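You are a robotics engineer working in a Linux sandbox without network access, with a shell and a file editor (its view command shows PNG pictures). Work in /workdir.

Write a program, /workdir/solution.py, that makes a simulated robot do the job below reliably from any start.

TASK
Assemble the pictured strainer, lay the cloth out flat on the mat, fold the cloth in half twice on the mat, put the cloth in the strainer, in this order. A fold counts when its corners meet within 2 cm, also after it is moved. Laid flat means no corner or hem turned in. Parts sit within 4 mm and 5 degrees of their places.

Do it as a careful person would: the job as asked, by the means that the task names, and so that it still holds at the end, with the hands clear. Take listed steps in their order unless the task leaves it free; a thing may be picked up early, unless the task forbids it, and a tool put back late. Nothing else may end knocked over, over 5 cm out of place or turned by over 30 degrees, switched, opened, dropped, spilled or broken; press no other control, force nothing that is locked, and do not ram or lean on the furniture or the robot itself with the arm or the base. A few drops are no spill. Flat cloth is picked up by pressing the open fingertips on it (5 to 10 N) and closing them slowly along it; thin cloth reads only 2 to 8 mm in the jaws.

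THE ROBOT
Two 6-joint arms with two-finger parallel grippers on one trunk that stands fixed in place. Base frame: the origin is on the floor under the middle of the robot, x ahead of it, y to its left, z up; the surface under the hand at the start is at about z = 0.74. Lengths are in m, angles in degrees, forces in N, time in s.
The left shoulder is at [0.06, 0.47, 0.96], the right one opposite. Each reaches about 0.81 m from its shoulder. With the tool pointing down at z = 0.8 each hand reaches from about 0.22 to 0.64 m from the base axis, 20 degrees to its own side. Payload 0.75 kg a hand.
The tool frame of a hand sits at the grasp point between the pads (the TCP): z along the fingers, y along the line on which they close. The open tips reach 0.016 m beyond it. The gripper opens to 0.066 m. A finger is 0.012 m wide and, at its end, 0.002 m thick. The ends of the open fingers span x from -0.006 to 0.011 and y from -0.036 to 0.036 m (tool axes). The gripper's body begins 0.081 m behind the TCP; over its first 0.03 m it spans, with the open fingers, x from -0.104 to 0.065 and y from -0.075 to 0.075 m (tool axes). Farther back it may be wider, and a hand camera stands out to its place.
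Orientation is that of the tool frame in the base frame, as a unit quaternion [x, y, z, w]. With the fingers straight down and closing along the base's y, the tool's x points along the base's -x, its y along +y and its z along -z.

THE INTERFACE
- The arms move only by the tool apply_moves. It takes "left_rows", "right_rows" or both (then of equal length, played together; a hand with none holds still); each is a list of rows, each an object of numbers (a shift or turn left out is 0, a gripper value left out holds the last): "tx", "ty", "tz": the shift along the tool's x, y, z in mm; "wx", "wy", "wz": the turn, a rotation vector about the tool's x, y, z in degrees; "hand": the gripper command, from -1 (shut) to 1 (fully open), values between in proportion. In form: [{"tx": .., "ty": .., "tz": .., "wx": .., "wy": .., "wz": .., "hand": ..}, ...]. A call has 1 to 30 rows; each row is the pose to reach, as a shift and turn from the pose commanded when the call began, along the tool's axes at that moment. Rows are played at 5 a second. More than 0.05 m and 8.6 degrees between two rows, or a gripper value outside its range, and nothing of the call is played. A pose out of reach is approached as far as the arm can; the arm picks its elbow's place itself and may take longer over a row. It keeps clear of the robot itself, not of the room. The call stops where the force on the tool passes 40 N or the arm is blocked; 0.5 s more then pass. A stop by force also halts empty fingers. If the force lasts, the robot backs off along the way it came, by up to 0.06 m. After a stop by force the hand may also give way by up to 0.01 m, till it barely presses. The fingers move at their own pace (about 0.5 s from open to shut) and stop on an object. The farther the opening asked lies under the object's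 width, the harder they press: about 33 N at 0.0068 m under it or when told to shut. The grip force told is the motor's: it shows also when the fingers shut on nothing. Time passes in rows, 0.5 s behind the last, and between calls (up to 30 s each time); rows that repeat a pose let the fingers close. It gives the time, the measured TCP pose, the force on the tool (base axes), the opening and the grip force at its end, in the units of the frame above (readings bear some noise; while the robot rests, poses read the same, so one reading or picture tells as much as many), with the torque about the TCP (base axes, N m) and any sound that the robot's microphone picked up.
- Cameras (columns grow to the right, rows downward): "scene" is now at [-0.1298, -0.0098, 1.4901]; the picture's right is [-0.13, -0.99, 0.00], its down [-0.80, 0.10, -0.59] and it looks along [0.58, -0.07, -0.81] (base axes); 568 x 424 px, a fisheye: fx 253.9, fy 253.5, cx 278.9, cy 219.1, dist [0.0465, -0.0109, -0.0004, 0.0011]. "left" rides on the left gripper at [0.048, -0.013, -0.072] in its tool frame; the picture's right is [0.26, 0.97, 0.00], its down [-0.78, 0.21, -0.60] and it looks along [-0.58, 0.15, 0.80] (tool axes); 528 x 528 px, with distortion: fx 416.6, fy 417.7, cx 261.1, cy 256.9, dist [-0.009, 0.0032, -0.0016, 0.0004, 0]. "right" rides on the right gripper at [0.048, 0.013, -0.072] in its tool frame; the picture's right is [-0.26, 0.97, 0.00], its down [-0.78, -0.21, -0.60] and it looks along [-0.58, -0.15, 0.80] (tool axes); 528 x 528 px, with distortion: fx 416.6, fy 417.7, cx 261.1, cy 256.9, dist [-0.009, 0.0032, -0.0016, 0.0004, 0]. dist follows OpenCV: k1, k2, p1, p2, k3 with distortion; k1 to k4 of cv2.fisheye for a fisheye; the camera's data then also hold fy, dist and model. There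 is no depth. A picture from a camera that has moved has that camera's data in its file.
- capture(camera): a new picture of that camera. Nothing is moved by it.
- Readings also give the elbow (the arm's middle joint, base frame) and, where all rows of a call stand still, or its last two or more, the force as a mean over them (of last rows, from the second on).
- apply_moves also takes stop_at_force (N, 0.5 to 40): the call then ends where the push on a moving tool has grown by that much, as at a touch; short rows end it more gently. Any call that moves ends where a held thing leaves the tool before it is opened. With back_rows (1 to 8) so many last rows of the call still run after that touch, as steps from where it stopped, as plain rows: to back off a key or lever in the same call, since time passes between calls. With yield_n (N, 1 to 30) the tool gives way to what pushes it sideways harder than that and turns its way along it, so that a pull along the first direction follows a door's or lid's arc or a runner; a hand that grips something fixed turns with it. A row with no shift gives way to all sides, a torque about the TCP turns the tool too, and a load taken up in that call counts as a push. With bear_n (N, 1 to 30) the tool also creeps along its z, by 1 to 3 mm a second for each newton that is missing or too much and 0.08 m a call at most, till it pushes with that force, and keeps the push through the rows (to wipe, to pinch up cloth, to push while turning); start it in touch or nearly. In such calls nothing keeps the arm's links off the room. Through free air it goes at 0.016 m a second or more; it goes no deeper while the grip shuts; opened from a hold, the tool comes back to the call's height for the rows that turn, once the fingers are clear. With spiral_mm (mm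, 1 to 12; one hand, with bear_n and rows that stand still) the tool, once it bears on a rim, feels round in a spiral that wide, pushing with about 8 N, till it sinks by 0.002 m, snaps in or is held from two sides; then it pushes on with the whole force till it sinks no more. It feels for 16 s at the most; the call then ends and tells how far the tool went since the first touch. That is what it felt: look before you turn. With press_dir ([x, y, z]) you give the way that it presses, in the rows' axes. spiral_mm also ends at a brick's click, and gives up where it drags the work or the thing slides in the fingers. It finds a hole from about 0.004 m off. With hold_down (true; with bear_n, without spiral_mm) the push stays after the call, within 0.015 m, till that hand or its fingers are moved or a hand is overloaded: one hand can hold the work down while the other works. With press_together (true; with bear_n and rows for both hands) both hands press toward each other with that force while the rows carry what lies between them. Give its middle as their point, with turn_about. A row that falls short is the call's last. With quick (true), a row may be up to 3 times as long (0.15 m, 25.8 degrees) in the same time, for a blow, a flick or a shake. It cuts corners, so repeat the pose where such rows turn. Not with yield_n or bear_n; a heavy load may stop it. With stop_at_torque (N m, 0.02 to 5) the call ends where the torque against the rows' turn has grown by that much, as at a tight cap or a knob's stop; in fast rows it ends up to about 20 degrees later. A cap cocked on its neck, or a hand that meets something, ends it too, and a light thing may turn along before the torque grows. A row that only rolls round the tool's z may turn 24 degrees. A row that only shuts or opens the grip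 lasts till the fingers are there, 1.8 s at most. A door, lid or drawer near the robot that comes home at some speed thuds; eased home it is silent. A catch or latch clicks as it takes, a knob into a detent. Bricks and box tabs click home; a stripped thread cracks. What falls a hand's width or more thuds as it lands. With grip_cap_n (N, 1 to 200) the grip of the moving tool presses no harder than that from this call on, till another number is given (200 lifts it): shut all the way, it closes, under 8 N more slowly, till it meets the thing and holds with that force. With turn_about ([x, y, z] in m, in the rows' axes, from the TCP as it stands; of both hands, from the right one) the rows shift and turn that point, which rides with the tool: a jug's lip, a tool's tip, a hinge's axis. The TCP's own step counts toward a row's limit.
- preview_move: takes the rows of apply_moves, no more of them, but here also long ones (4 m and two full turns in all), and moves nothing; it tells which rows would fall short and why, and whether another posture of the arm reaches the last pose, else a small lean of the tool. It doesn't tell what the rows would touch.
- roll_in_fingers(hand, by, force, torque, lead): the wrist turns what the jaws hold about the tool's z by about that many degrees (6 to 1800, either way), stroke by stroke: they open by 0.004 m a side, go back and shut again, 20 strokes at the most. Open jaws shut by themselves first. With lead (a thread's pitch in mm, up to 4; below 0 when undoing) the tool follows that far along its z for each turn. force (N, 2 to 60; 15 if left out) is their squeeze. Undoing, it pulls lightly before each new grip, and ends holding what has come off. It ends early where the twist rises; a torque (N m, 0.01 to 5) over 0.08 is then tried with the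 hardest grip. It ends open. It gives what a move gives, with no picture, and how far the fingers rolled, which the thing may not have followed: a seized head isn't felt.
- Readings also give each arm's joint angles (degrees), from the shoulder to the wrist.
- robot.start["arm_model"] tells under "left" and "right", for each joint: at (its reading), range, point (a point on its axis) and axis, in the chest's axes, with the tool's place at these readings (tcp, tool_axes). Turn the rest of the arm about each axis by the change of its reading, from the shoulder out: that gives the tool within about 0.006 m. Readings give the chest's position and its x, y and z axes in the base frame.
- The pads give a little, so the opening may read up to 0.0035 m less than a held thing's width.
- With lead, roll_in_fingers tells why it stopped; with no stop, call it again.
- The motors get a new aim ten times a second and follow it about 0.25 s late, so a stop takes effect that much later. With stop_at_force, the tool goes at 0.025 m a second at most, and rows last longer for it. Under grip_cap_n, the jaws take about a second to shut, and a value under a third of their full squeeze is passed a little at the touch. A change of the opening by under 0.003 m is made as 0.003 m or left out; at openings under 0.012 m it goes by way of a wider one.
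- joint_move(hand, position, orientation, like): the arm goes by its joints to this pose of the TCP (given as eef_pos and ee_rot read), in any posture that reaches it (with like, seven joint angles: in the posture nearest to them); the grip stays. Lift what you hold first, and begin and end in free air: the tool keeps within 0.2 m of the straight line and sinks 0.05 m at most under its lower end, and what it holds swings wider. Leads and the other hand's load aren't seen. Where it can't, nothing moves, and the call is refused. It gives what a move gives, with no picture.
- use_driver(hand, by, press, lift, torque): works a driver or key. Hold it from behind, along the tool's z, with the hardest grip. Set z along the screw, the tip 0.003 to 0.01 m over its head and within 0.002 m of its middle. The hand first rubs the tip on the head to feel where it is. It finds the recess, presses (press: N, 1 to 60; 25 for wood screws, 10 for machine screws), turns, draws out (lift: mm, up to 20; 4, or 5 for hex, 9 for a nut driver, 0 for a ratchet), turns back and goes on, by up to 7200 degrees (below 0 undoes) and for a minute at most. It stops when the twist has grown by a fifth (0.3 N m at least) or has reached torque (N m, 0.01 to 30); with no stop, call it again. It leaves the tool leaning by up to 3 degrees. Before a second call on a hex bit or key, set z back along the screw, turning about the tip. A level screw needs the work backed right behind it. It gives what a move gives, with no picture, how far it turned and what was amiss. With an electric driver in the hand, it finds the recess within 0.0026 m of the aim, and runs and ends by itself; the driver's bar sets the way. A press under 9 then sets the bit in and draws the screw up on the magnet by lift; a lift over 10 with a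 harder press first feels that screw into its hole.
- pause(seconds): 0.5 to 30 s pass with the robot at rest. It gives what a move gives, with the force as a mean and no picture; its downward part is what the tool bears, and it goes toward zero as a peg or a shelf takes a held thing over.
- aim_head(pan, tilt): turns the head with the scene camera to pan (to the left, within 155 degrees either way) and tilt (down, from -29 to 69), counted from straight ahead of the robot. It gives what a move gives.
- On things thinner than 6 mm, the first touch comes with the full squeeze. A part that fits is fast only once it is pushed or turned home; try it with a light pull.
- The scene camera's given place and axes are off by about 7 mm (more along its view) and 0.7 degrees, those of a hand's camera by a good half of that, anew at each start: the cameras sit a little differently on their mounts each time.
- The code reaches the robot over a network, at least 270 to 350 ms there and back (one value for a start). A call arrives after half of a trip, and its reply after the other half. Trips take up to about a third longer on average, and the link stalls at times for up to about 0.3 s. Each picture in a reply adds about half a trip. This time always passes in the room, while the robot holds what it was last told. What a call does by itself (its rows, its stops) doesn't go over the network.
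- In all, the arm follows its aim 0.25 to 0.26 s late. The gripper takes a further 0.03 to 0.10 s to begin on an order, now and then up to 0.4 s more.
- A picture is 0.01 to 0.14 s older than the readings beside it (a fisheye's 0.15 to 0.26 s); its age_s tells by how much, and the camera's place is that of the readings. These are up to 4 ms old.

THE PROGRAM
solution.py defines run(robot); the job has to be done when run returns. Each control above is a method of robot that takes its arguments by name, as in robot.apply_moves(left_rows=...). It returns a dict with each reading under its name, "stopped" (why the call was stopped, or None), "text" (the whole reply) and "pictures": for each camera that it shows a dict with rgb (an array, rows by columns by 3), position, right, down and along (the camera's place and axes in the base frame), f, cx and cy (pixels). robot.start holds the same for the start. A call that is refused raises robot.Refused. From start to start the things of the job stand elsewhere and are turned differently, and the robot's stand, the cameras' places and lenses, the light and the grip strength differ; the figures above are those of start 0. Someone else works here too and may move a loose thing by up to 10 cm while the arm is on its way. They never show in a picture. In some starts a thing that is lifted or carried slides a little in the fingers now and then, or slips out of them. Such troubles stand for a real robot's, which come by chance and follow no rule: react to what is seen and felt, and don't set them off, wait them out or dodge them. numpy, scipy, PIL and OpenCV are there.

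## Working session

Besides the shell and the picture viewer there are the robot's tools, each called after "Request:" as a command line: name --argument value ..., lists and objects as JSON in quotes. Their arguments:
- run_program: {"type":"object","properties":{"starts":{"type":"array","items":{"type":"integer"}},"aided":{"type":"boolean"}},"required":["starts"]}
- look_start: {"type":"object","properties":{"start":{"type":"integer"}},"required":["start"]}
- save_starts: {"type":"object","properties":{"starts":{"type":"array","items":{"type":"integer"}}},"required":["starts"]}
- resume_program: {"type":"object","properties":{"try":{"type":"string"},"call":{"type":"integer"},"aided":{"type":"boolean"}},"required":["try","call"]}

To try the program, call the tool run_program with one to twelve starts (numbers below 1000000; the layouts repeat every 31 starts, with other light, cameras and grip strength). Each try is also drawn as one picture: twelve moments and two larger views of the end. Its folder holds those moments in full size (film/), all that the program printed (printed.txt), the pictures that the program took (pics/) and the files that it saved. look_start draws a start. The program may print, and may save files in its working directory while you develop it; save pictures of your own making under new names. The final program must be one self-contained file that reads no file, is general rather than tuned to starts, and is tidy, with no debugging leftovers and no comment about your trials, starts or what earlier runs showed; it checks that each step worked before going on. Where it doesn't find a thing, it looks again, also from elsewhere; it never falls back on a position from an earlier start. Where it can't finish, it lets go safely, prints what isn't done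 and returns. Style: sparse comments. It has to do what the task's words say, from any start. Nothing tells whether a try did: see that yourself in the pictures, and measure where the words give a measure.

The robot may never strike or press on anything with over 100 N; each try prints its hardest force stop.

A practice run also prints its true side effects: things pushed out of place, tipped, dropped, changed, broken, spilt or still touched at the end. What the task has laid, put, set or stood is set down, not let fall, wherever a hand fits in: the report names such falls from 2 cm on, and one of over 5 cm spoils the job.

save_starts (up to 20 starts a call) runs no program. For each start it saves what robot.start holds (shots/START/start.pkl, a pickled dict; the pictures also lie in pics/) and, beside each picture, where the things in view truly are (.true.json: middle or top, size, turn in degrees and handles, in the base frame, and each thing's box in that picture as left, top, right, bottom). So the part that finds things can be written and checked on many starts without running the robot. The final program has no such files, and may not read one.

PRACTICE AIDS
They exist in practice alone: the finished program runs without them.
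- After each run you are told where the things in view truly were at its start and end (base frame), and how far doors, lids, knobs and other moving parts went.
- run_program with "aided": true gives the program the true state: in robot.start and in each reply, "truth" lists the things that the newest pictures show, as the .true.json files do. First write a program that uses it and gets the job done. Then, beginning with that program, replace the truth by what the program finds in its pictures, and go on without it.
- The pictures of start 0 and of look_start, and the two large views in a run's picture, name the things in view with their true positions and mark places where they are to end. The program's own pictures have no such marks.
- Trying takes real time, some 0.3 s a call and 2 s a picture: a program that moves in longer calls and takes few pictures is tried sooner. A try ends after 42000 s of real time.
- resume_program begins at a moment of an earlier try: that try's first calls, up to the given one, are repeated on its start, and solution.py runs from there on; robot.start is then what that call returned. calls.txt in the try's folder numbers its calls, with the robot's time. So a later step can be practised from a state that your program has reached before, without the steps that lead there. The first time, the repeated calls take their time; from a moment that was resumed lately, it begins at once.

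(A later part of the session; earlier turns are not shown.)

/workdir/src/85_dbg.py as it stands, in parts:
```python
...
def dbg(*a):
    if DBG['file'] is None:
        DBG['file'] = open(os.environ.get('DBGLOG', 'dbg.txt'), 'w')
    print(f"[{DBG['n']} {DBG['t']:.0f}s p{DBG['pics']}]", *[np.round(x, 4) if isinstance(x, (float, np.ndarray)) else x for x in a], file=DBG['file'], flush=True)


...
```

Request:
run_program --starts '[62,63,64,65,66,67,69,71,73,75]' --aided true

```text
start 62: the program ran to its end; ended at 1023 s after 542 calls; force stops 0; side effects: none; picture: runs/058_start62/film.png
truly, at the start (base frame, m): bearer rail middle [0.568, -0.398, 0.757], turned -91.0 degrees; bearer rail middle [0.756, -0.447, 0.757], turned -93.0 degrees; bearer rail middle [0.659, -0.173, 0.757], turned -86.0 degrees; strainer middle [0.387, 0.274, 0.758], turned -86.0 degrees; cloth middle [0.605, 0.208, 0.757], its own corners [[0.647, 0.302, 0.741], [0.632, 0.202, 0.741], [0.604, 0.085, 0.748], [0.618, 0.283, 0.747]], 27% lying open; mat top [0.453, -0.05, 0.744], turned 90.0 degrees; strain sieve top [0.387, 0.274, 0.751], turned -86.0 degrees; stoneware dish middle [0.398, -0.375, 0.765], turned -90.0 degrees
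truly, at the end (base frame, m): bearer rail middle [0.323, -0.375, 0.791], turned -90.0 degrees; bearer rail middle [0.473, -0.374, 0.791], turned -90.0 degrees; bearer rail middle [0.398, -0.375, 0.791], turned -90.0 degrees; strainer middle [0.399, -0.374, 0.809], turned -90.0 degrees; cloth middle [0.399, -0.381, 0.812], its own corners [[0.339, -0.434, 0.803], [0.322, -0.433, 0.805], [0.325, -0.442, 0.804], [0.339, -0.432, 0.805]], 25% lying open; mat top [0.453, -0.05, 0.744], turned 90.0 degrees; strain sieve top [0.399, -0.374, 0.802], turned -90.0 degrees; stoneware dish middle [0.398, -0.375, 0.765], turned -90.0 degrees

start 63: the program ran to its end; ended at 793 s after 429 calls; force stops 0; side effects: none; picture: runs/058_start63/film.png
truly, at the start (base frame, m): bearer rail middle [0.558, -0.251, 0.757], turned -96.0 degrees; bearer rail middle [0.716, -0.315, 0.757], turned -87.0 degrees; bearer rail middle [0.633, -0.249, 0.757], turned -81.0 degrees; strainer middle [0.381, 0.395, 0.758], turned -84.0 degrees; cloth middle [0.584, 0.402, 0.755], its own corners [[0.677, 0.469, 0.742], [0.644, 0.372, 0.741], [0.53, 0.337, 0.741], [0.572, 0.469, 0.774]], 31% lying open; mat top [0.453, 0.1, 0.744], turned 90.0 degrees; strain sieve top [0.381, 0.395, 0.751], turned -84.0 degrees
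truly, at the end (base frame, m): bearer rail middle [0.323, -0.224, 0.791], turned -90.0 degrees; bearer rail middle [0.473, -0.225, 0.791], turned -90.0 degrees; bearer rail middle [0.398, -0.225, 0.791], turned -90.0 degrees; strainer middle [0.397, -0.226, 0.809], turned -91.0 degrees; cloth middle [0.443, 0.179, 0.746], its own corners [[0.591, 0.144, 0.752], [0.371, 0.294, 0.758], [0.381, 0.317, 0.741], [0.592, 0.14, 0.746]], 52% lying open; mat top [0.453, 0.1, 0.744], turned 90.0 degrees; strain sieve top [0.397, -0.226, 0.802], turned -91.0 degrees; stoneware dish middle [0.398, -0.225, 0.765], turned -90.0 degrees

start 64: the program ran to its end; ended at 1092 s after 584 calls; force stops 0; side effects: none; picture: runs/058_start64/film.png
truly, at the start (base frame, m): bearer rail middle [0.565, -0.299, 0.757], turned -91.0 degrees; bearer rail middle [0.603, -0.27, 0.757], turned -90.0 degrees; bearer rail middle [0.685, -0.237, 0.757], turned -92.0 degrees; strainer middle [0.386, 0.444, 0.758], turned -179.0 degrees; cloth middle [0.571, 0.336, 0.757], its own corners [[0.643, 0.421, 0.741], [0.642, 0.331, 0.744], [0.532, 0.228, 0.742], [0.58, 0.382, 0.762]], 27% lying open; mat top [0.453, 0.05, 0.744], turned 90.0 degrees; strain sieve top [0.386, 0.444, 0.751], turned -179.0 degrees; leaflet middle [0.794, 0.161, 0.873], turned -94.0 degrees
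truly, at the end (base frame, m): bearer rail middle [0.323, -0.275, 0.791], turned -90.0 degrees; bearer rail middle [0.398, -0.276, 0.791], turned -90.0 degrees; bearer rail middle [0.473, -0.275, 0.791], turned -90.0 degrees; strainer middle [0.398, -0.276, 0.809], turned 90.0 degrees; cloth middle [0.399, -0.278, 0.814], its own corners [[0.327, -0.332, 0.811], [0.324, -0.329, 0.811], [0.33, -0.321, 0.807], [0.331, -0.326, 0.809]], 23% lying open; mat top [0.453, 0.05, 0.744], turned 90.0 degrees; strain sieve top [0.398, -0.276, 0.802], turned -90.0 degrees; stoneware dish middle [0.398, -0.275, 0.765], turned -90.0 degrees

start 65: the program ran to its end; ended at 934 s after 488 calls; force stops 0; side effects: none; picture: runs/058_start65/film.png
truly, at the start (base frame, m): bearer rail middle [0.552, -0.363, 0.757], turned -89.0 degrees; bearer rail middle [0.601, -0.381, 0.757], turned -90.0 degrees; bearer rail middle [0.692, -0.368, 0.757], turned -91.0 degrees; strainer middle [0.378, 0.307, 0.758], turned 7.0 degrees; cloth middle [0.599, 0.244, 0.757], its own corners [[0.668, 0.329, 0.741], [0.64, 0.242, 0.741], [0.576, 0.154, 0.741], [0.602, 0.232, 0.781]], 29% lying open; mat top [0.453, -0.05, 0.744], turned 90.0 degrees; strain sieve top [0.378, 0.307, 0.751], turned 7.0 degrees; stoneware dish middle [0.398, -0.375, 0.765], turned -90.0 degrees
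truly, at the end (base frame, m): bearer rail middle [0.323, -0.374, 0.791], turned -90.0 degrees; bearer rail middle [0.398, -0.375, 0.791], turned -90.0 degrees; bearer rail middle [0.473, -0.375, 0.791], turned -90.0 degrees; strainer middle [0.397, -0.374, 0.809], turned -90.0 degrees; cloth middle [0.394, -0.385, 0.811], its own corners [[0.318, -0.432, 0.804], [0.319, -0.421, 0.809], [0.331, -0.45, 0.803], [0.327, -0.443, 0.811]], 24% lying open; mat top [0.453, -0.05, 0.744], turned 90.0 degrees; strain sieve top [0.397, -0.374, 0.802], turned -90.0 degrees; stoneware dish middle [0.398, -0.375, 0.765], turned -90.0 degrees

start 66: the program ran to its end; ended at 944 s after 482 calls; force stops 0; side effects: none; picture: runs/058_start66/film.png
truly, at the start (base frame, m): bearer rail middle [0.548, -0.298, 0.757], turned -89.0 degrees; bearer rail middle [0.6, -0.284, 0.757], turned -87.0 degrees; bearer rail middle [0.706, -0.346, 0.757], turned -76.0 degrees; strainer middle [0.381, 0.453, 0.758], turned 7.0 degrees; cloth middle [0.604, 0.359, 0.758], its own corners [[0.682, 0.434, 0.741], [0.678, 0.333, 0.741], [0.567, 0.299, 0.741], [0.618, 0.408, 0.765]], 28% lying open; mat top [0.453, 0.05, 0.744], turned 90.0 degrees; strain sieve top [0.381, 0.453, 0.751], turned 7.0 degrees
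truly, at the end (base frame, m): bearer rail middle [0.323, -0.274, 0.791], turned -90.0 degrees; bearer rail middle [0.398, -0.275, 0.791], turned -90.0 degrees; bearer rail middle [0.473, -0.275, 0.791], turned -90.0 degrees; strainer middle [0.398, -0.275, 0.809], turned -90.0 degrees; cloth middle [0.526, 0.104, 0.75], its own corners [[0.594, 0.139, 0.745], [0.592, 0.117, 0.745], [0.598, 0.169, 0.746], [0.615, 0.144, 0.759]], 29% lying open; mat top [0.453, 0.05, 0.744], turned 90.0 degrees; strain sieve top [0.398, -0.275, 0.802], turned -90.0 degrees; stoneware dish middle [0.398, -0.275, 0.765], turned -90.0 degrees; leaflet middle [0.728, 0.027, 0.873], turned -90.0 degrees

start 67: the program ran to its end; ended at 1214 s after 651 calls; force stops 0; side effects: none; picture: runs/058_start67/film.png
truly, at the start (base frame, m): bearer rail middle [0.554, -0.361, 0.757], turned -89.0 degrees; bearer rail middle [0.635, -0.387, 0.757], turned -93.0 degrees; bearer rail middle [0.71, -0.41, 0.757], turned 96.0 degrees; strainer middle [0.372, 0.295, 0.758], turned -94.0 degrees; cloth middle [0.617, 0.239, 0.763], its own corners [[0.661, 0.328, 0.741], [0.643, 0.229, 0.741], [0.601, 0.123, 0.746], [0.646, 0.312, 0.765]], 22% lying open; mat top [0.453, -0.05, 0.744], turned 90.0 degrees; strain sieve top [0.372, 0.295, 0.751], turned -94.0 degrees; stoneware dish middle [0.398, -0.375, 0.765], turned -90.0 degrees
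truly, at the end (base frame, m): bearer rail middle [0.323, -0.374, 0.791], turned -90.0 degrees; bearer rail middle [0.398, -0.374, 0.791], turned -90.0 degrees; bearer rail middle [0.473, -0.374, 0.791], turned 90.0 degrees; strainer middle [0.398, -0.376, 0.809], turned -90.0 degrees; cloth middle [0.395, -0.377, 0.807], its own corners [[0.317, -0.431, 0.812], [0.321, -0.438, 0.809], [0.33, -0.439, 0.804], [0.335, -0.442, 0.803]], 26% lying open; mat top [0.453, -0.05, 0.744], turned 90.0 degrees; strain sieve top [0.398, -0.376, 0.802], turned -90.0 degrees; stoneware dish middle [0.398, -0.375, 0.765], turned -90.0 degrees

start 69: the program ran to its end; ended at 708 s after 374 calls; force stops 0; side effects: none; picture: runs/058_start69/film.png
truly, at the start (base frame, m): bearer rail middle [0.557, -0.435, 0.757], turned -92.0 degrees; bearer rail middle [0.603, -0.37, 0.757], turned -90.0 degrees; bearer rail middle [0.653, -0.29, 0.757], turned -98.0 degrees; strainer middle [0.385, 0.282, 0.758], turned -84.0 degrees; cloth middle [0.596, 0.262, 0.756], its own corners [[0.646, 0.353, 0.741], [0.627, 0.245, 0.741], [0.562, 0.154, 0.741], [0.618, 0.323, 0.742]], 25% lying open; mat top [0.453, -0.05, 0.744], turned 90.0 degrees; strain sieve top [0.385, 0.282, 0.751], turned -84.0 degrees
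truly, at the end (base frame, m): bearer rail middle [0.324, -0.374, 0.791], turned -90.0 degrees; bearer rail middle [0.398, -0.374, 0.791], turned -90.0 degrees; bearer rail middle [0.473, -0.375, 0.791], turned -90.0 degrees; strainer middle [0.398, -0.374, 0.809], turned -90.0 degrees; cloth middle [0.445, 0.04, 0.746], its own corners [[0.587, 0.096, 0.756], [0.313, 0.101, 0.765], [0.309, 0.109, 0.747], [0.587, 0.098, 0.745]], 51% lying open; mat top [0.453, -0.05, 0.744], turned 90.0 degrees; stoneware dish middle [0.398, -0.375, 0.765], turned -90.0 degrees

start 71: the program ran to its end; ended at 889 s after 476 calls; force stops 0; side effects: none; picture: runs/058_start71/film.png
truly, at the start (base frame, m): bearer rail middle [0.545, -0.376, 0.757], turned -92.0 degrees; bearer rail middle [0.601, -0.354, 0.757], turned -83.0 degrees; bearer rail middle [0.679, -0.311, 0.757], turned 91.0 degrees; strainer middle [0.392, 0.32, 0.758], turned -93.0 degrees; cloth middle [0.601, 0.298, 0.757], its own corners [[0.647, 0.389, 0.741], [0.63, 0.29, 0.741], [0.591, 0.186, 0.766], [0.613, 0.357, 0.742]], 27% lying open; mat top [0.453, 0.0, 0.744], turned 90.0 degrees; strain sieve top [0.392, 0.32, 0.751], turned -93.0 degrees; stoneware dish middle [0.398, -0.325, 0.765], turned -90.0 degrees
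truly, at the end (base frame, m): bearer rail middle [0.324, -0.325, 0.791], turned -90.0 degrees; bearer rail middle [0.399, -0.325, 0.791], turned -90.0 degrees; bearer rail middle [0.473, -0.325, 0.791], turned 90.0 degrees; strainer middle [0.399, -0.324, 0.809], turned -90.0 degrees; cloth middle [0.402, -0.325, 0.811], its own corners [[0.328, -0.387, 0.805], [0.344, -0.384, 0.805], [0.34, -0.384, 0.803], [0.323, -0.376, 0.812]], 24% lying open; mat top [0.453, 0.0, 0.744], turned 90.0 degrees; strain sieve top [0.399, -0.324, 0.802], turned -90.0 degrees; stoneware dish middle [0.398, -0.325, 0.765], turned -90.0 degrees

start 73: the program ran to its end; ended at 1115 s after 572 calls; force stops 0; side effects: none; picture: runs/058_start73/film.png
truly, at the start (base frame, m): bearer rail middle [0.549, -0.354, 0.757], turned 88.0 degrees; bearer rail middle [0.602, -0.261, 0.757], turned -95.0 degrees; bearer rail middle [0.673, -0.314, 0.757], turned -93.0 degrees; strainer middle [0.38, 0.384, 0.758], turned -85.0 degrees; cloth middle [0.591, 0.354, 0.762], its own corners [[0.643, 0.438, 0.741], [0.62, 0.342, 0.741], [0.57, 0.251, 0.743], [0.612, 0.408, 0.742]], 23% lying open; mat top [0.453, 0.05, 0.744], turned 90.0 degrees; strain sieve top [0.38, 0.384, 0.751], turned -85.0 degrees
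truly, at the end (base frame, m): bearer rail middle [0.324, -0.275, 0.791], turned 90.0 degrees; bearer rail middle [0.398, -0.274, 0.791], turned -90.0 degrees; bearer rail middle [0.473, -0.274, 0.791], turned 90.0 degrees; strainer middle [0.398, -0.274, 0.809], turned -90.0 degrees; cloth middle [0.511, 0.089, 0.749], its own corners [[0.585, 0.126, 0.747], [0.585, 0.125, 0.745], [0.6, 0.13, 0.745], [0.583, 0.125, 0.748]], 28% lying open; mat top [0.453, 0.05, 0.744], turned 90.0 degrees; strain sieve top [0.398, -0.274, 0.802], turned -90.0 degrees; stoneware dish middle [0.398, -0.275, 0.765], turned -90.0 degrees; leaflet middle [0.814, 0.053, 0.873], turned -88.0 degrees

start 75: the program ran to its end; ended at 775 s after 424 calls; force stops 0; side effects: none; picture: runs/058_start75/film.png
truly, at the start (base frame, m): bearer rail middle [0.658, -0.268, 0.757], turned -90.0 degrees; bearer rail middle [0.561, -0.333, 0.757], turned -94.0 degrees; bearer rail middle [0.731, -0.298, 0.757], turned -85.0 degrees; strainer middle [0.388, 0.343, 0.758], turned -87.0 degrees; cloth middle [0.601, 0.318, 0.76], its own corners [[0.666, 0.401, 0.741], [0.634, 0.313, 0.741], [0.578, 0.258, 0.741], [0.609, 0.375, 0.766]], 25% lying open; mat top [0.453, 0.05, 0.744], turned 90.0 degrees; strain sieve top [0.388, 0.343, 0.751], turned -87.0 degrees
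truly, at the end (base frame, m): bearer rail middle [0.398, -0.274, 0.791], turned -90.0 degrees; bearer rail middle [0.323, -0.275, 0.791], turned -90.0 degrees; bearer rail middle [0.474, -0.275, 0.791], turned -90.0 degrees; strainer middle [0.399, -0.274, 0.809], turned -90.0 degrees; cloth middle [0.526, 0.103, 0.748], its own corners [[0.618, 0.145, 0.751], [0.612, 0.151, 0.745], [0.599, 0.142, 0.748], [0.598, 0.141, 0.745]], 28% lying open; mat top [0.453, 0.05, 0.744], turned 90.0 degrees; strain sieve top [0.399, -0.274, 0.802], turned -90.0 degrees; stoneware dish middle [0.398, -0.275, 0.765], turned -90.0 degrees; leaflet middle [0.794, 0.128, 0.873], turned -95.0 degrees
```

```bash
cd /workdir; cat > fl.sh <<'E'
#!/bin/bash
# fl.sh RUN_startN : the log from FLAT on, short
sed -n '/FLAT/,$p' runs/$1/dbg.txt | sed 's/np.float64//g' | grep -v -E "drawn|Z D |\] draw |cpu|sieve 0|strainer|DONE run True|pressed|marked|leans|turn strip|pulled open|STEP|OVERTIME|\] set |Z both|Z laid|Z opened|Z offered" | sed 's/, /,/g; s/ p[0-9]*\]/&/' | cut -c1-${2:-170}
E
chmod +x fl.sh; for s in 62 63 64 65 66; do echo == $s; ./fl.sh 058_start$s; done
```

```text
== 62
[392 736s p77] FLAT open 0.98 top 0.759 [[332,-146,9],[304,128,1],[580,147,1],[589,-114,15]] sides [275 277 261 259]
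[400 753s p78] pinched [('left',0.0022,array([-2.2,-0.4, 1.3])),('right',0.0022,array([-0.9, 0.6, 0.8]))] [40,40]
[403 759s p78] Z lifted held [1,-2,-5] free [28,7,1] h-f [-3,266,-5] h [226,146] z [43,44,36,41] most 271 [2.2,2.2]
[410 774s p80] Z seen held [1,-2,2] free [-5,13,18] h-f [8,269,-2] h [204,146] z [1,19,9,7] most 276 [65.9,65.6]
[410 774s p80] folded? 1 0.5421 [275. 139. 285. 139.] 0.0038
[410 774s p80] strip errors [29.5 82.   0. ] 87.6338
[426 809s p82] Z seen held [1,1,2] free [-13,-4,18] h-f [-266,25,-2] h [37,166] z [1,19,9,7] most 274 [65.6,65.6]
[426 809s p82] folded? 1 0.5314 [137. 282. 137. 278.] 0.0064
[426 809s p82] strip errors [-2.9  1.7  0. ] 1.6954
[426 809s p82] scoop 55 10 11.345 0.0149 [0.3496 0.1265 0.7566] [ 28.  40. 115.  90.  52. -61.]
[433 821s p82] slide right 12 [ 0.0203 -0.0816  0.    ] [ 0.002   0.0278 -0.    ] -7.2617 [0.3 0.9 0.1]
[442 837s p82] Z pushed held [1,1,1] free [-13,-2,18] h-f [-260,62,-2] h [44,198] z [1,19,8,7] most 274 [44.5,65.6]
[444 840s p83] Z clamped held [-1,-1,1] free [-14,-2,18] h-f [-258,60,12] h [46,196] z [1,19,22,21] most 272 [2.6,65.6]
[444 840s p83] bite left [[25,5,-20],[25,4,-19]]
[447 845s p85] pulled [[336.8,198.4],[288.7,66.9],[565.9,5.3],[598.4,140.7]] [17.8 21.5] -12.4558
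[447 845s p85] turnover 180 14 3 50 [0.5715 0.0703 0.76  ]
[454 857s p85] pinched [('right',0.0029,array([1.9,0. ,2. ]))] [34]
[457 866s p85] Z over held [-3,5,-1] free [-13,-1,15] h-f [4,6,23] h [314,127] z [1,16,31,32] most 31 [2.6,2.6]
[464 876s p87] Z released held [-4,8,-1] free [-4,6,6] h-f [11,9,6] h [325,134] z [1,7,9,10] most 19 [16.3,30.4]
[468 882s p89] Z seen held [-4,8,-1] free [-4,6,6] h-f [11,9,6] h [325,134] z [1,7,9,10] most 19 [65.9,65.6]
[468 882s p89] folded? 1 0.2798 [139. 143. 149. 140.] 0.0178
[476 899s p89] pinched [('left',0.0,array([ 0.7,-1.1, 5. ]))] [0]
[480 906s p91] Z seen held [-1,8,-1] free [-2,5,2] h-f [11,9,2] h [327,134] z [1,3,4,5] most 18 [65.9,65.6]
[480 906s p91] folded? 2 0.28 [139. 143. 151. 139.] 0.0179
[482 910s p92] folded? 2 0.28 [139. 143. 151. 139.] 0.0179
[482 910s p92] packet errors [-154.9    5.     0. ] 107.2712
[482 910s p92] slide left 48 [0. 0. 0.] [-0.1549  0.005   0.    ] 107.2712 [-0.9 -0.5  0. ]
[500 939s p94] Z seen held [-7,-1,-2] free [-5,-4,3] h-f [-11,9,4] h [23,156] z [1,4,5,7] most 18 [65.9,65.6]
[500 939s p94] folded? 2 0.2841 [140. 138. 146. 151.] 0.0122
[500 939s p94] packet errors [-3.6  4.6  0. ] -1.2855
[500 939s p94] scoop 55 0 -0.2248 0.0208 [0.3417 0.1252 0.7566] [ 31.  37. 123. 107.  48. -68.]
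[507 952s p94] slide right 12 [ 0.0263 -0.0799  0.    ] [-0.0001  0.0338 -0.    ] -0.0 [-0.5 -0.9 -0.1]
[517 969s p94] Z pushed held [-5,0,-2] free [-4,-3,3] h-f [-11,9,3] h [25,190] z [1,4,4,6] most 17 [45.1,65.6]
[519 972s p95] Z clamped held [-4,3,-7] free [-4,-2,0] h-f [-11,7,11] h [25,188] z [15,15,23,30] most 19 [4.2,65.6]
[519 972s p95] bite left [[21,4,-9],[32,-6,-22],[36,2,-20],[25,3,-7]]
[523 986s p96] bite left [[22,6,-9],[30,-6,-22],[35,-4,-18],[24,2,-8]]
[526 990s p97] Z clamped held [-2,-4,-1] free [2,-2,-1] h-f [6,-4,15] h [153,63] z [273,272,287,288] most 17 [4.2,4.2]
[526 990s p97] bite right [[21,-3,-7],[32,5,-18],[29,3,-21],[19,-1,-8]]
[531 1003s p97] Z hung held [2,-4,2] free [1,0,2] h-f [-14,1,13] h [155,-237] z [283,285,298,296] most 19 [65.9,3.8]
[537 1014s p99] Z released held [3,-9,-1] free [0,2,2] h-f [-15,-5,0] h [47,-388] z [59,61,60,61] most 17 [65.9,16.0]
[541 1020s p101] Z seen held [3,-9,-1] free [0,2,2] h-f [-15,-5,0] h [47,-388] z [59,61,60,61] most 17 [65.9,65.6]
[541 1020s p101] folded? 2 0.2633 [131. 133. 145. 143.] 0.0044
== 63
[344 639s p63] FLAT open 0.98 top 0.76 [[573,-164,6],[567,112,16],[304,120,1],[296,-157,1]] sides [276 264 277 277]
[353 660s p64] pinched [('left',0.002,array([-1.4,-0.5, 1.2])),('right',0.0024,array([ 1.1,-0.4, 0.9]))] [40,40]
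[356 667s p64] Z lifted held [17,1,14] free [1,-3,0] h-f [7,271,5] h [244,114] z [35,35,47,33] most 273 [2.0,2.4]
[368 688s p68] Z seen held [-12,-3,17] free [2,1,7] h-f [-7,276,6] h [198,117] z [2,9,20,3] most 278 [65.6,66.0]
[368 688s p68] folded? 1 0.5373 [277. 140. 278. 140.] 0.0047
[368 688s p68] strip errors [28.2 76.6  0. ] 66.8093
[386 727s p70] Z seen held [-3,-14,17] free [0,2,7] h-f [-250,118,6] h [72,169] z [2,9,20,3] most 278 [65.6,66.0]
[386 727s p70] folded? 1 0.5311 [135. 280. 137. 283.] 0.0033
[386 727s p70] strip errors [-1.8  4.9  0. ] 3.0629
[386 727s p70] scoop 55 35 33.5132 0.023 [0.3885 0.28   0.7566] [  6.  46.  97.  48.  78. -59.]
[393 740s p70] slide right 120 [-0.0267 -0.1039  0.    ] [ 0.0159  0.0323 -0.    ] -9.3658 [-0.2 -0.6 -0.7]
[403 755s p70] Z pushed held [-8,-14,14] free [0,1,7] h-f [-219,167,10] h [97,206] z [2,9,23,9] most 277 [44.8,66.0]
[405 758s p71] Z clamped held [-6,-18,-8] free [-1,4,5] h-f [-215,158,16] h [99,200] z [3,8,18,26] most 272 [2.4,66.0]
[405 758s p71] bite left [[18,-2,-7],[23,2,-26]]
[408 760s p73] pulled [[276.1,127.6],[487.2,-50.5],[635.1,67.6],[445.2,252.8]] [42. 26.] 36.5303
[408 760s p73] turnover 180 -108 -39 50 [0.4327 0.3056 0.76  ]
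[410 764s p73] DONE run False [46.4,66.0]
[414 769s p75] Z seen held [-10,-23,17] free [-1,4,6] h-f [-216,163,1] h [98,205] z [2,8,14,-3] most 275 [66.0,66.0]
[414 769s p75] folded? 1 0.5373 [141. 282. 137. 279.] 0.0061
[414 769s p75] strip errors [  1.9 -19.5   0. ] 16.476
[414 769s p75] TROUBLE Failed('the hands do not reach across the cloth') ['turn_strip','draw']
[414 769s p75] DONE run False [66.0,66.0]
[417 773s p77] Z seen held [-10,-23,17] free [-1,4,6] h-f [-216,163,1] h [98,205] z [2,8,14,-3] most 275 [66.0,66.0]
[417 773s p77] folded? 1 0.5365 [141. 282. 137. 279.] 0.0057
[417 773s p77] strip errors [  2.2 -19.4   0. ] 16.5105
[417 773s p77] TROUBLE Failed('the hands do not reach across the cloth') ['turn_strip','draw']
[417 773s p77] DONE run False [66.0,66.0]
[420 778s p79] Z seen held [-10,-23,17] free [-1,4,6] h-f [-216,163,1] h [98,205] z [2,8,14,-3] most 275 [66.0,66.0]
[420 778s p79] folded? 1 0.5361 [141. 282. 137. 279.] 0.0055
[420 778s p79] strip errors [  2.2 -19.4   0. ] 16.468
[420 778s p79] TROUBLE Failed('the hands do not reach across the cloth') ['turn_strip','draw']
[420 778s p79] DONE run False [66.0,66.0]
[423 782s p81] Z seen held [-10,-23,17] free [-1,4,6] h-f [-216,163,1] h [98,205] z [2,8,14,-3] most 275 [66.0,66.0]
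[423 782s p81] folded? 1 0.5355 [140. 282. 137. 279.] 0.0056
[423 782s p81] strip errors [  2.2 -19.5   0. ] 16.4997
[423 782s p81] TROUBLE Failed('the hands do not reach across the cloth') ['turn_strip','draw']
[423 782s p81] DONE run False [66.0,66.0]
[426 787s p83] Z seen held [-10,-23,17] free [-1,4,6] h-f [-216,163,1] h [98,205] z [2,8,14,-3] most 275 [66.0,66.0]
[426 787s p83] folded? 1 0.536 [141. 282. 137. 279.] 0.0058
[426 787s p83] strip errors [  2.2 -19.6   0. ] 16.4992
[426 787s p83] TROUBLE Failed('the hands do not reach across the cloth') ['turn_strip','draw']
[426 787s p83] DONE run False [66.0,66.0]
[429 792s p85] Z seen held [-10,-23,17] free [-1,4,6] h-f [-216,163,1] h [98,205] z [2,8,14,-3] most 275 [66.0,66.0]
[429 792s p85] AGAIN 0.006
[429 792s p85] STATE open 0.52 top 0.759 [[593,44,8],[373,194,14],[383,217,-3],[594,40,2]] sides [266  30 275   7]
[429 792s p85] area 0.5367
== 64
[431 800s p74] FLAT open 0.96 top 0.759 [[574,116,9],[301,101,1],[318,-175,5],[585,-151,10]] sides [273 276 268 267]
[440 818s p75] pinched [('left',0.0022,array([-2. , 0.2, 0.4])),('right',0.0019,array([-0.1,-0.8, 1.1]))] [40,40]
[443 825s p75] Z lifted held [11,0,-1] free [22,9,3] h-f [-4,270,2] h [236,121] z [35,38,38,39] most 275 [2.2,1.9]
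[449 838s p77] Z seen held [2,-2,5] free [-4,13,13] h-f [-1,269,3] h [204,117] z [1,14,13,8] most 277 [66.0,66.0]
[449 838s p77] folded? 1 0.5168 [277. 133. 276. 136.] 0.0076
[449 838s p77] strip errors [27.6 86.9  0. ] 73.0568
[469 878s p79] Z seen held [1,1,6] free [-13,0,13] h-f [-259,77,2] h [57,166] z [1,14,13,7] most 276 [66.0,65.7]
[469 878s p79] folded? 1 0.5317 [137. 282. 136. 279.] 0.0027
[469 878s p79] strip errors [-5.5  3.1  0. ] 0.2248
[469 878s p79] scoop 55 25 23.9236 0.0205 [0.37   0.2269 0.7566] [ 13.  41. 110.  60.  63. -61.]
[476 890s p79] slide right 92 [ 0.002  -0.0841  0.    ] [ 0.0096  0.0321 -0.    ] -8.7193 [-0.5 -0.6 -0.6]
[486 905s p79] Z pushed held [2,2,4] free [-12,3,13] h-f [-241,120,7] h [79,202] z [1,14,17,13] most 276 [45.3,65.7]
[488 908s p80] Z clamped held [3,2,3] free [-13,2,13] h-f [-239,116,22] h [81,198] z [1,14,31,28] most 274 [2.5,65.7]
[488 908s p80] bite left [[19,-3,-26],[20,-2,-22]]
[491 910s p82] pulled [[360.5,210.7],[298.0,83.3],[540.5,-36.4],[613.7,82.2]] [24.5 26. ] -26.8987
[491 910s p82] turnover 180 28 3 50 [0.5719 0.1181 0.76  ]
[498 922s p82] pinched [('right',0.004,array([ 0.9,-0.9, 2.8]))] [34]
[502 932s p82] Z over held [-7,6,3] free [-8,6,9] h-f [-10,5,25] h [312,80] z [1,10,32,29] most 37 [2.8,4.0]
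[509 944s p84] Z released held [-4,5,0] free [-5,6,2] h-f [5,10,10] h [328,86] z [1,3,12,12] most 18 [15.5,30.1]
[513 951s p86] Z seen held [-4,5,0] free [-5,6,2] h-f [5,10,10] h [328,86] z [1,3,12,12] most 18 [66.0,66.0]
[513 951s p86] folded? 1 0.2757 [141. 139. 149. 139.] 0.015
[521 970s p86] pinched [('left',0.0,array([ 2.6,-0.1, 4.6]))] [0]
[525 977s p88] Z seen held [-3,4,0] free [-3,5,1] h-f [5,10,4] h [327,88] z [1,2,6,6] most 15 [65.7,66.0]
[525 977s p88] folded? 2 0.2747 [141. 140. 148. 139.] 0.015
[527 981s p89] folded? 2 0.2747 [141. 140. 148. 139.] 0.015
[527 981s p89] packet errors [-152.7   43.3    0. ] 112.7203
[527 981s p89] slide left 0 [0. 0. 0.] [-0.1527  0.0433  0.    ] 112.7203 [ 0.4 -0.9  0. ]
[543 1011s p91] Z seen held [-1,-3,0] free [-3,-4,1] h-f [-11,0,4] h [22,156] z [1,2,6,6] most 14 [65.7,66.0]
[543 1011s p91] folded? 2 0.2575 [131. 139. 130. 145.] 0.0077
[543 1011s p91] packet errors [-4.7 -1.6  0. ] -1.0374
[543 1011s p91] scoop 55 0 1.995 0.019 [0.3449 0.2234 0.7566] [ 15.  34. 133.  93.  50. -76.]
[547 1021s p91] slide right 92 [ 0.0232 -0.0809  0.    ] [ 0.0011  0.0319 -0.    ] -0.0 [-0.4 -0.7 -0.6]
[557 1036s p91] Z pushed held [-1,-2,-1] free [-4,-2,0] h-f [-11,2,3] h [34,191] z [7,7,9,10] most 13 [45.0,66.0]
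[559 1038s p92] Z clamped held [0,-1,-3] free [-2,-2,1] h-f [-10,2,6] h [31,188] z [20,21,25,28] most 13 [3.7,66.0]
[559 1038s p92] bite left [[31,-3,-20],[31,-4,-23],[20,1,-17],[22,-1,-16]]
[565 1056s p93] bite left [[30,-3,-22],[29,-5,-24],[22,3,-18],[22,0,-17]]
[568 1060s p94] Z clamped held [-2,-1,-2] free [3,-2,-1] h-f [6,-4,7] h [156,-31] z [281,280,286,288] most 11 [3.7,3.7]
[568 1060s p94] bite right [[32,3,-16],[34,5,-16],[31,-3,-8],[29,0,-9]]
[573 1072s p94] Z hung held [3,-2,-2] free [1,6,4] h-f [-4,4,12] h [161,-236] z [278,282,291,293] most 17 [65.7,3.7]
[579 1083s p96] Z released held [3,-3,0] free [1,-5,2] h-f [-5,-7,3] h [51,-382] z [63,65,67,67] most 12 [65.7,16.1]
[583 1089s p98] Z seen held [3,-3,0] free [1,-5,2] h-f [-5,-7,3] h [51,-382] z [63,65,67,67] most 12 [65.7,66.0]
[583 1089s p98] folded? 2 0.2382 [119. 125. 151. 135.] 0.0101
== 65
[342 636s p67] FLAT open 0.99 top 0.757 [[583,160,2],[309,160,2],[309,-114,4],[575,-108,13]] sides [274 274 266 268]
[350 655s p68] pinched [('left',0.0021,array([-0.3,-0.3, 1.4])),('right',0.0021,array([-1.4, 0.7, 1.6]))] [40,40]
[353 662s p68] Z lifted held [28,-9,1] free [13,5,9] h-f [2,261,-1] h [240,137] z [33,42,37,36] most 268 [2.1,2.1]
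[360 676s p70] Z seen held [5,-1,3] free [-8,7,15] h-f [7,271,-1] h [203,144] z [1,16,9,6] most 275 [66.0,66.0]
[360 676s p70] folded? 1 0.5241 [278. 139. 274. 136.] 0.0038
[360 676s p70] strip errors [28.9 80.6  0. ] 89.8264
[379 717s p72] Z seen held [0,4,3] free [-7,-8,15] h-f [-269,8,-1] h [36,160] z [1,16,9,6] most 273 [65.7,65.7]
[379 717s p72] folded? 1 0.5278 [138. 282. 136. 275.] 0.0052
[379 717s p72] strip errors [-2.7  0.2  0. ] -0.4798
[379 717s p72] scoop 55 10 8.9113 0.018 [0.3517 0.1235 0.7566] [ 28.  40. 116.  90.  53. -59.]
[383 727s p72] slide right 12 [ 0.0237 -0.0807  0.    ] [ 0.0009  0.0309 -0.    ] -8.0608 [0.3 0.9 0.1]
[392 743s p72] Z pushed held [-4,10,20] free [-8,-6,15] h-f [-264,46,-1] h [41,193] z [1,16,17,-3] most 274 [44.7,65.7]
[394 745s p73] Z clamped held [6,9,7] free [-8,-6,15] h-f [-262,45,18] h [43,191] z [1,16,30,23] most 272 [2.7,65.7]
[394 745s p73] bite left [[21,-4,-25],[26,-4,-13]]
[397 751s p75] pulled [[326.0,206.6],[296.8,68.9],[573.7,14.1],[597.2,150.6]] [31.6 26. ] -11.6753
[397 751s p75] turnover 180 13 10 50 [0.5577 0.0739 0.76  ]
[402 760s p75] pinched [('right',0.0027,array([-1.8, 1.5, 1.9]))] [34]
[406 771s p75] Z over held [-8,13,7] free [-7,-8,15] h-f [1,-16,18] h [299,134] z [1,16,30,23] most 34 [2.7,2.7]
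[413 788s p77] Z released held [1,11,-7] free [-4,0,9] h-f [5,-11,5] h [304,143] z [1,10,7,14] most 20 [16.2,30.3]
[416 793s p79] Z seen held [1,11,-7] free [-4,0,9] h-f [5,-11,5] h [304,143] z [1,10,7,14] most 20 [66.0,66.0]
[416 793s p79] folded? 1 0.2618 [140. 141. 134. 137.] 0.011
[424 810s p79] pinched [('left',0.0,array([ 2.4,-1.4, 4. ]))] [0]
[428 817s p81] Z seen held [1,10,-4] free [-4,1,6] h-f [6,-11,3] h [305,144] z [1,7,5,9] most 17 [66.0,66.0]
[428 817s p81] folded? 2 0.2594 [138. 139. 137. 134.] 0.0102
[430 822s p82] folded? 2 0.2594 [138. 139. 137. 134.] 0.0102
[430 822s p82] packet errors [-150.7    1.     0. ] 90.6425
[430 822s p82] slide left 40 [0. 0. 0.] [-0.1507  0.001   0.    ] 90.6425 [-1.  -0.2  0. ]
[448 850s p84] Z seen held [-9,2,-5] free [-1,-4,6] h-f [9,6,4] h [30,158] z [1,7,5,10] most 16 [66.0,66.0]
[448 850s p84] folded? 2 0.2698 [136. 142. 140. 137.] 0.0039
[448 850s p84] packet errors [0.9 1.  0. ] -0.7606
[448 850s p84] scoop 55 0 -1.8547 0.0215 [0.3473 0.1223 0.7566] [ 31.  37. 123. 106.  49. -67.]
[454 862s p84] slide right 12 [ 0.0286 -0.0791  0.    ] [-0.0011  0.0345 -0.    ] -0.0 [-0.5 -0.9 -0.1]
[463 879s p84] Z pushed held [-9,3,-6] free [-2,-3,7] h-f [9,6,7] h [33,193] z [1,8,8,14] most 17 [45.3,66.0]
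[465 881s p85] Z clamped held [-7,1,-1] free [-2,-6,5] h-f [9,5,9] h [34,190] z [17,22,28,29] most 16 [3.9,66.0]
[465 881s p85] bite left [[29,-2,-22],[22,-4,-22],[33,5,-13],[35,-3,-11]]
[469 896s p86] bite left [[29,-2,-22],[20,-4,-21],[34,8,-13],[36,-1,-12]]
[472 900s p87] Z clamped held [-5,-7,4] free [3,-1,1] h-f [3,14,6] h [144,75] z [279,280,287,283] most 18 [3.6,3.9]
[472 900s p87] bite right [[34,-2,-18],[35,3,-10],[22,-4,-21],[22,-1,-23]]
[477 913s p87] Z hung held [0,-7,5] free [0,3,4] h-f [-13,11,-6] h [149,-234] z [292,296,291,286] most 21 [65.7,3.9]
[483 924s p89] Z released held [-1,-11,-5] free [-4,7,8] h-f [-10,20,-1] h [38,-376] z [59,67,60,65] most 31 [65.7,15.6]
[487 930s p91] Z seen held [-1,-11,-5] free [-4,7,8] h-f [-10,20,-1] h [38,-376] z [59,67,60,65] most 31 [65.7,66.0]
[487 930s p91] folded? 2 0.2565 [132. 135. 143. 141.] 0.0128
== 66
[387 755s p68] FLAT open 1.0 top 0.761 [[308,-156,14],[561,-154,17],[578,118,1],[308,113,10]] sides [253 273 270 269]
[395 775s p69] pinched [('left',0.0019,array([0.4,0.6,0.9])),('right',0.0022,array([0.2,1.3,1.8]))] [40,40]
[398 782s p69] Z lifted held [25,3,-2] free [39,0,39] h-f [-13,265,-8] h [227,111] z [30,69,40,42] most 268 [1.9,2.2]
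[405 798s p71] Z seen held [14,5,2] free [-32,-6,17] h-f [0,265,-8] h [193,112] z [1,18,3,1] most 271 [65.8,66.0]
[405 798s p71] folded? 1 0.5289 [273. 136. 286. 139.] 0.008
[405 798s p71] strip errors [29.5 85.4  0. ] 71.9941
[423 835s p73] Z seen held [0,14,2] free [-6,-29,15] h-f [-247,90,-8] h [67,165] z [2,17,3,1] most 268 [66.0,65.5]
[423 835s p73] folded? 1 0.5223 [138. 275. 135. 283.] 0.0087
[423 835s p73] strip errors [-2.4 -0.6  0. ] 1.5957
[423 835s p73] scoop 55 25 24.6812 0.0169 [0.3694 0.2223 0.7566] [ 13.  42. 108.  61.  66. -61.]
[430 849s p73] slide right 84 [ 0.0009 -0.0841  0.    ] [ 0.0089  0.0285 -0.    ] -7.7783 [-0.5 -0.7 -0.5]
[439 863s p73] Z pushed held [10,13,2] free [-10,-28,16] h-f [-238,121,-5] h [75,190] z [1,17,5,3] most 271 [45.0,65.5]
[441 866s p74] Z clamped held [19,14,14] free [-11,-29,16] h-f [-230,127,13] h [83,196] z [1,17,29,15] most 270 [3.3,65.5]
[441 866s p74] bite left [[10,1,-28],[22,1,-3]]
[444 868s p76] pulled [[366.1,213.2],[305.0,83.7],[514.7,-22.9],[616.4,75.7]] [20.5 26. ] -28.7842
[444 868s p76] turnover 180 32 2 50 [0.5721 0.1098 0.76  ]
[450 880s p76] pinched [('right',0.0,array([ 2.4,-3.5, 1.9]))] [34]
[455 887s p76] pinched [('right',0.0036,array([-1.1,-0.3, 1.6]))] [46]
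[459 898s p76] Z over held [-16,24,13] free [-7,-25,11] h-f [-4,7,22] h [307,70] z [1,12,35,22] most 39 [3.3,3.6]
[466 910s p78] Z released held [-13,32,-2] free [-2,-23,1] h-f [2,18,17] h [317,89] z [1,2,18,20] most 48 [16.2,30.1]
[471 919s p80] Z seen held [-13,32,-2] free [-2,-23,1] h-f [2,18,17] h [317,89] z [1,2,18,20] most 48 [66.0,66.0]
[471 919s p80] folded? 1 0.2902 [140. 167. 169. 132.] 0.0479
[478 936s p80] pinched [('left',0.0,array([ 1.5,-1.1, 4.9]))] [0]
[482 943s p82] Z seen held [-17,25,-13] free [-2,-22,0] h-f [14,28,7] h [329,106] z [1,1,2,15] most 52 [66.0,66.0]
[482 943s p82] folded? 2 0.3112 [140. 165. 171. 139.] 0.0413
[482 943s p82] AGAIN 0.006
[482 943s p82] STATE open 0.29 top 0.765 [[595,88,1],[593,66,1],[600,118,2],[616,93,15]] sides [22 52 33 26]
[482 943s p82] area 0.3112
```

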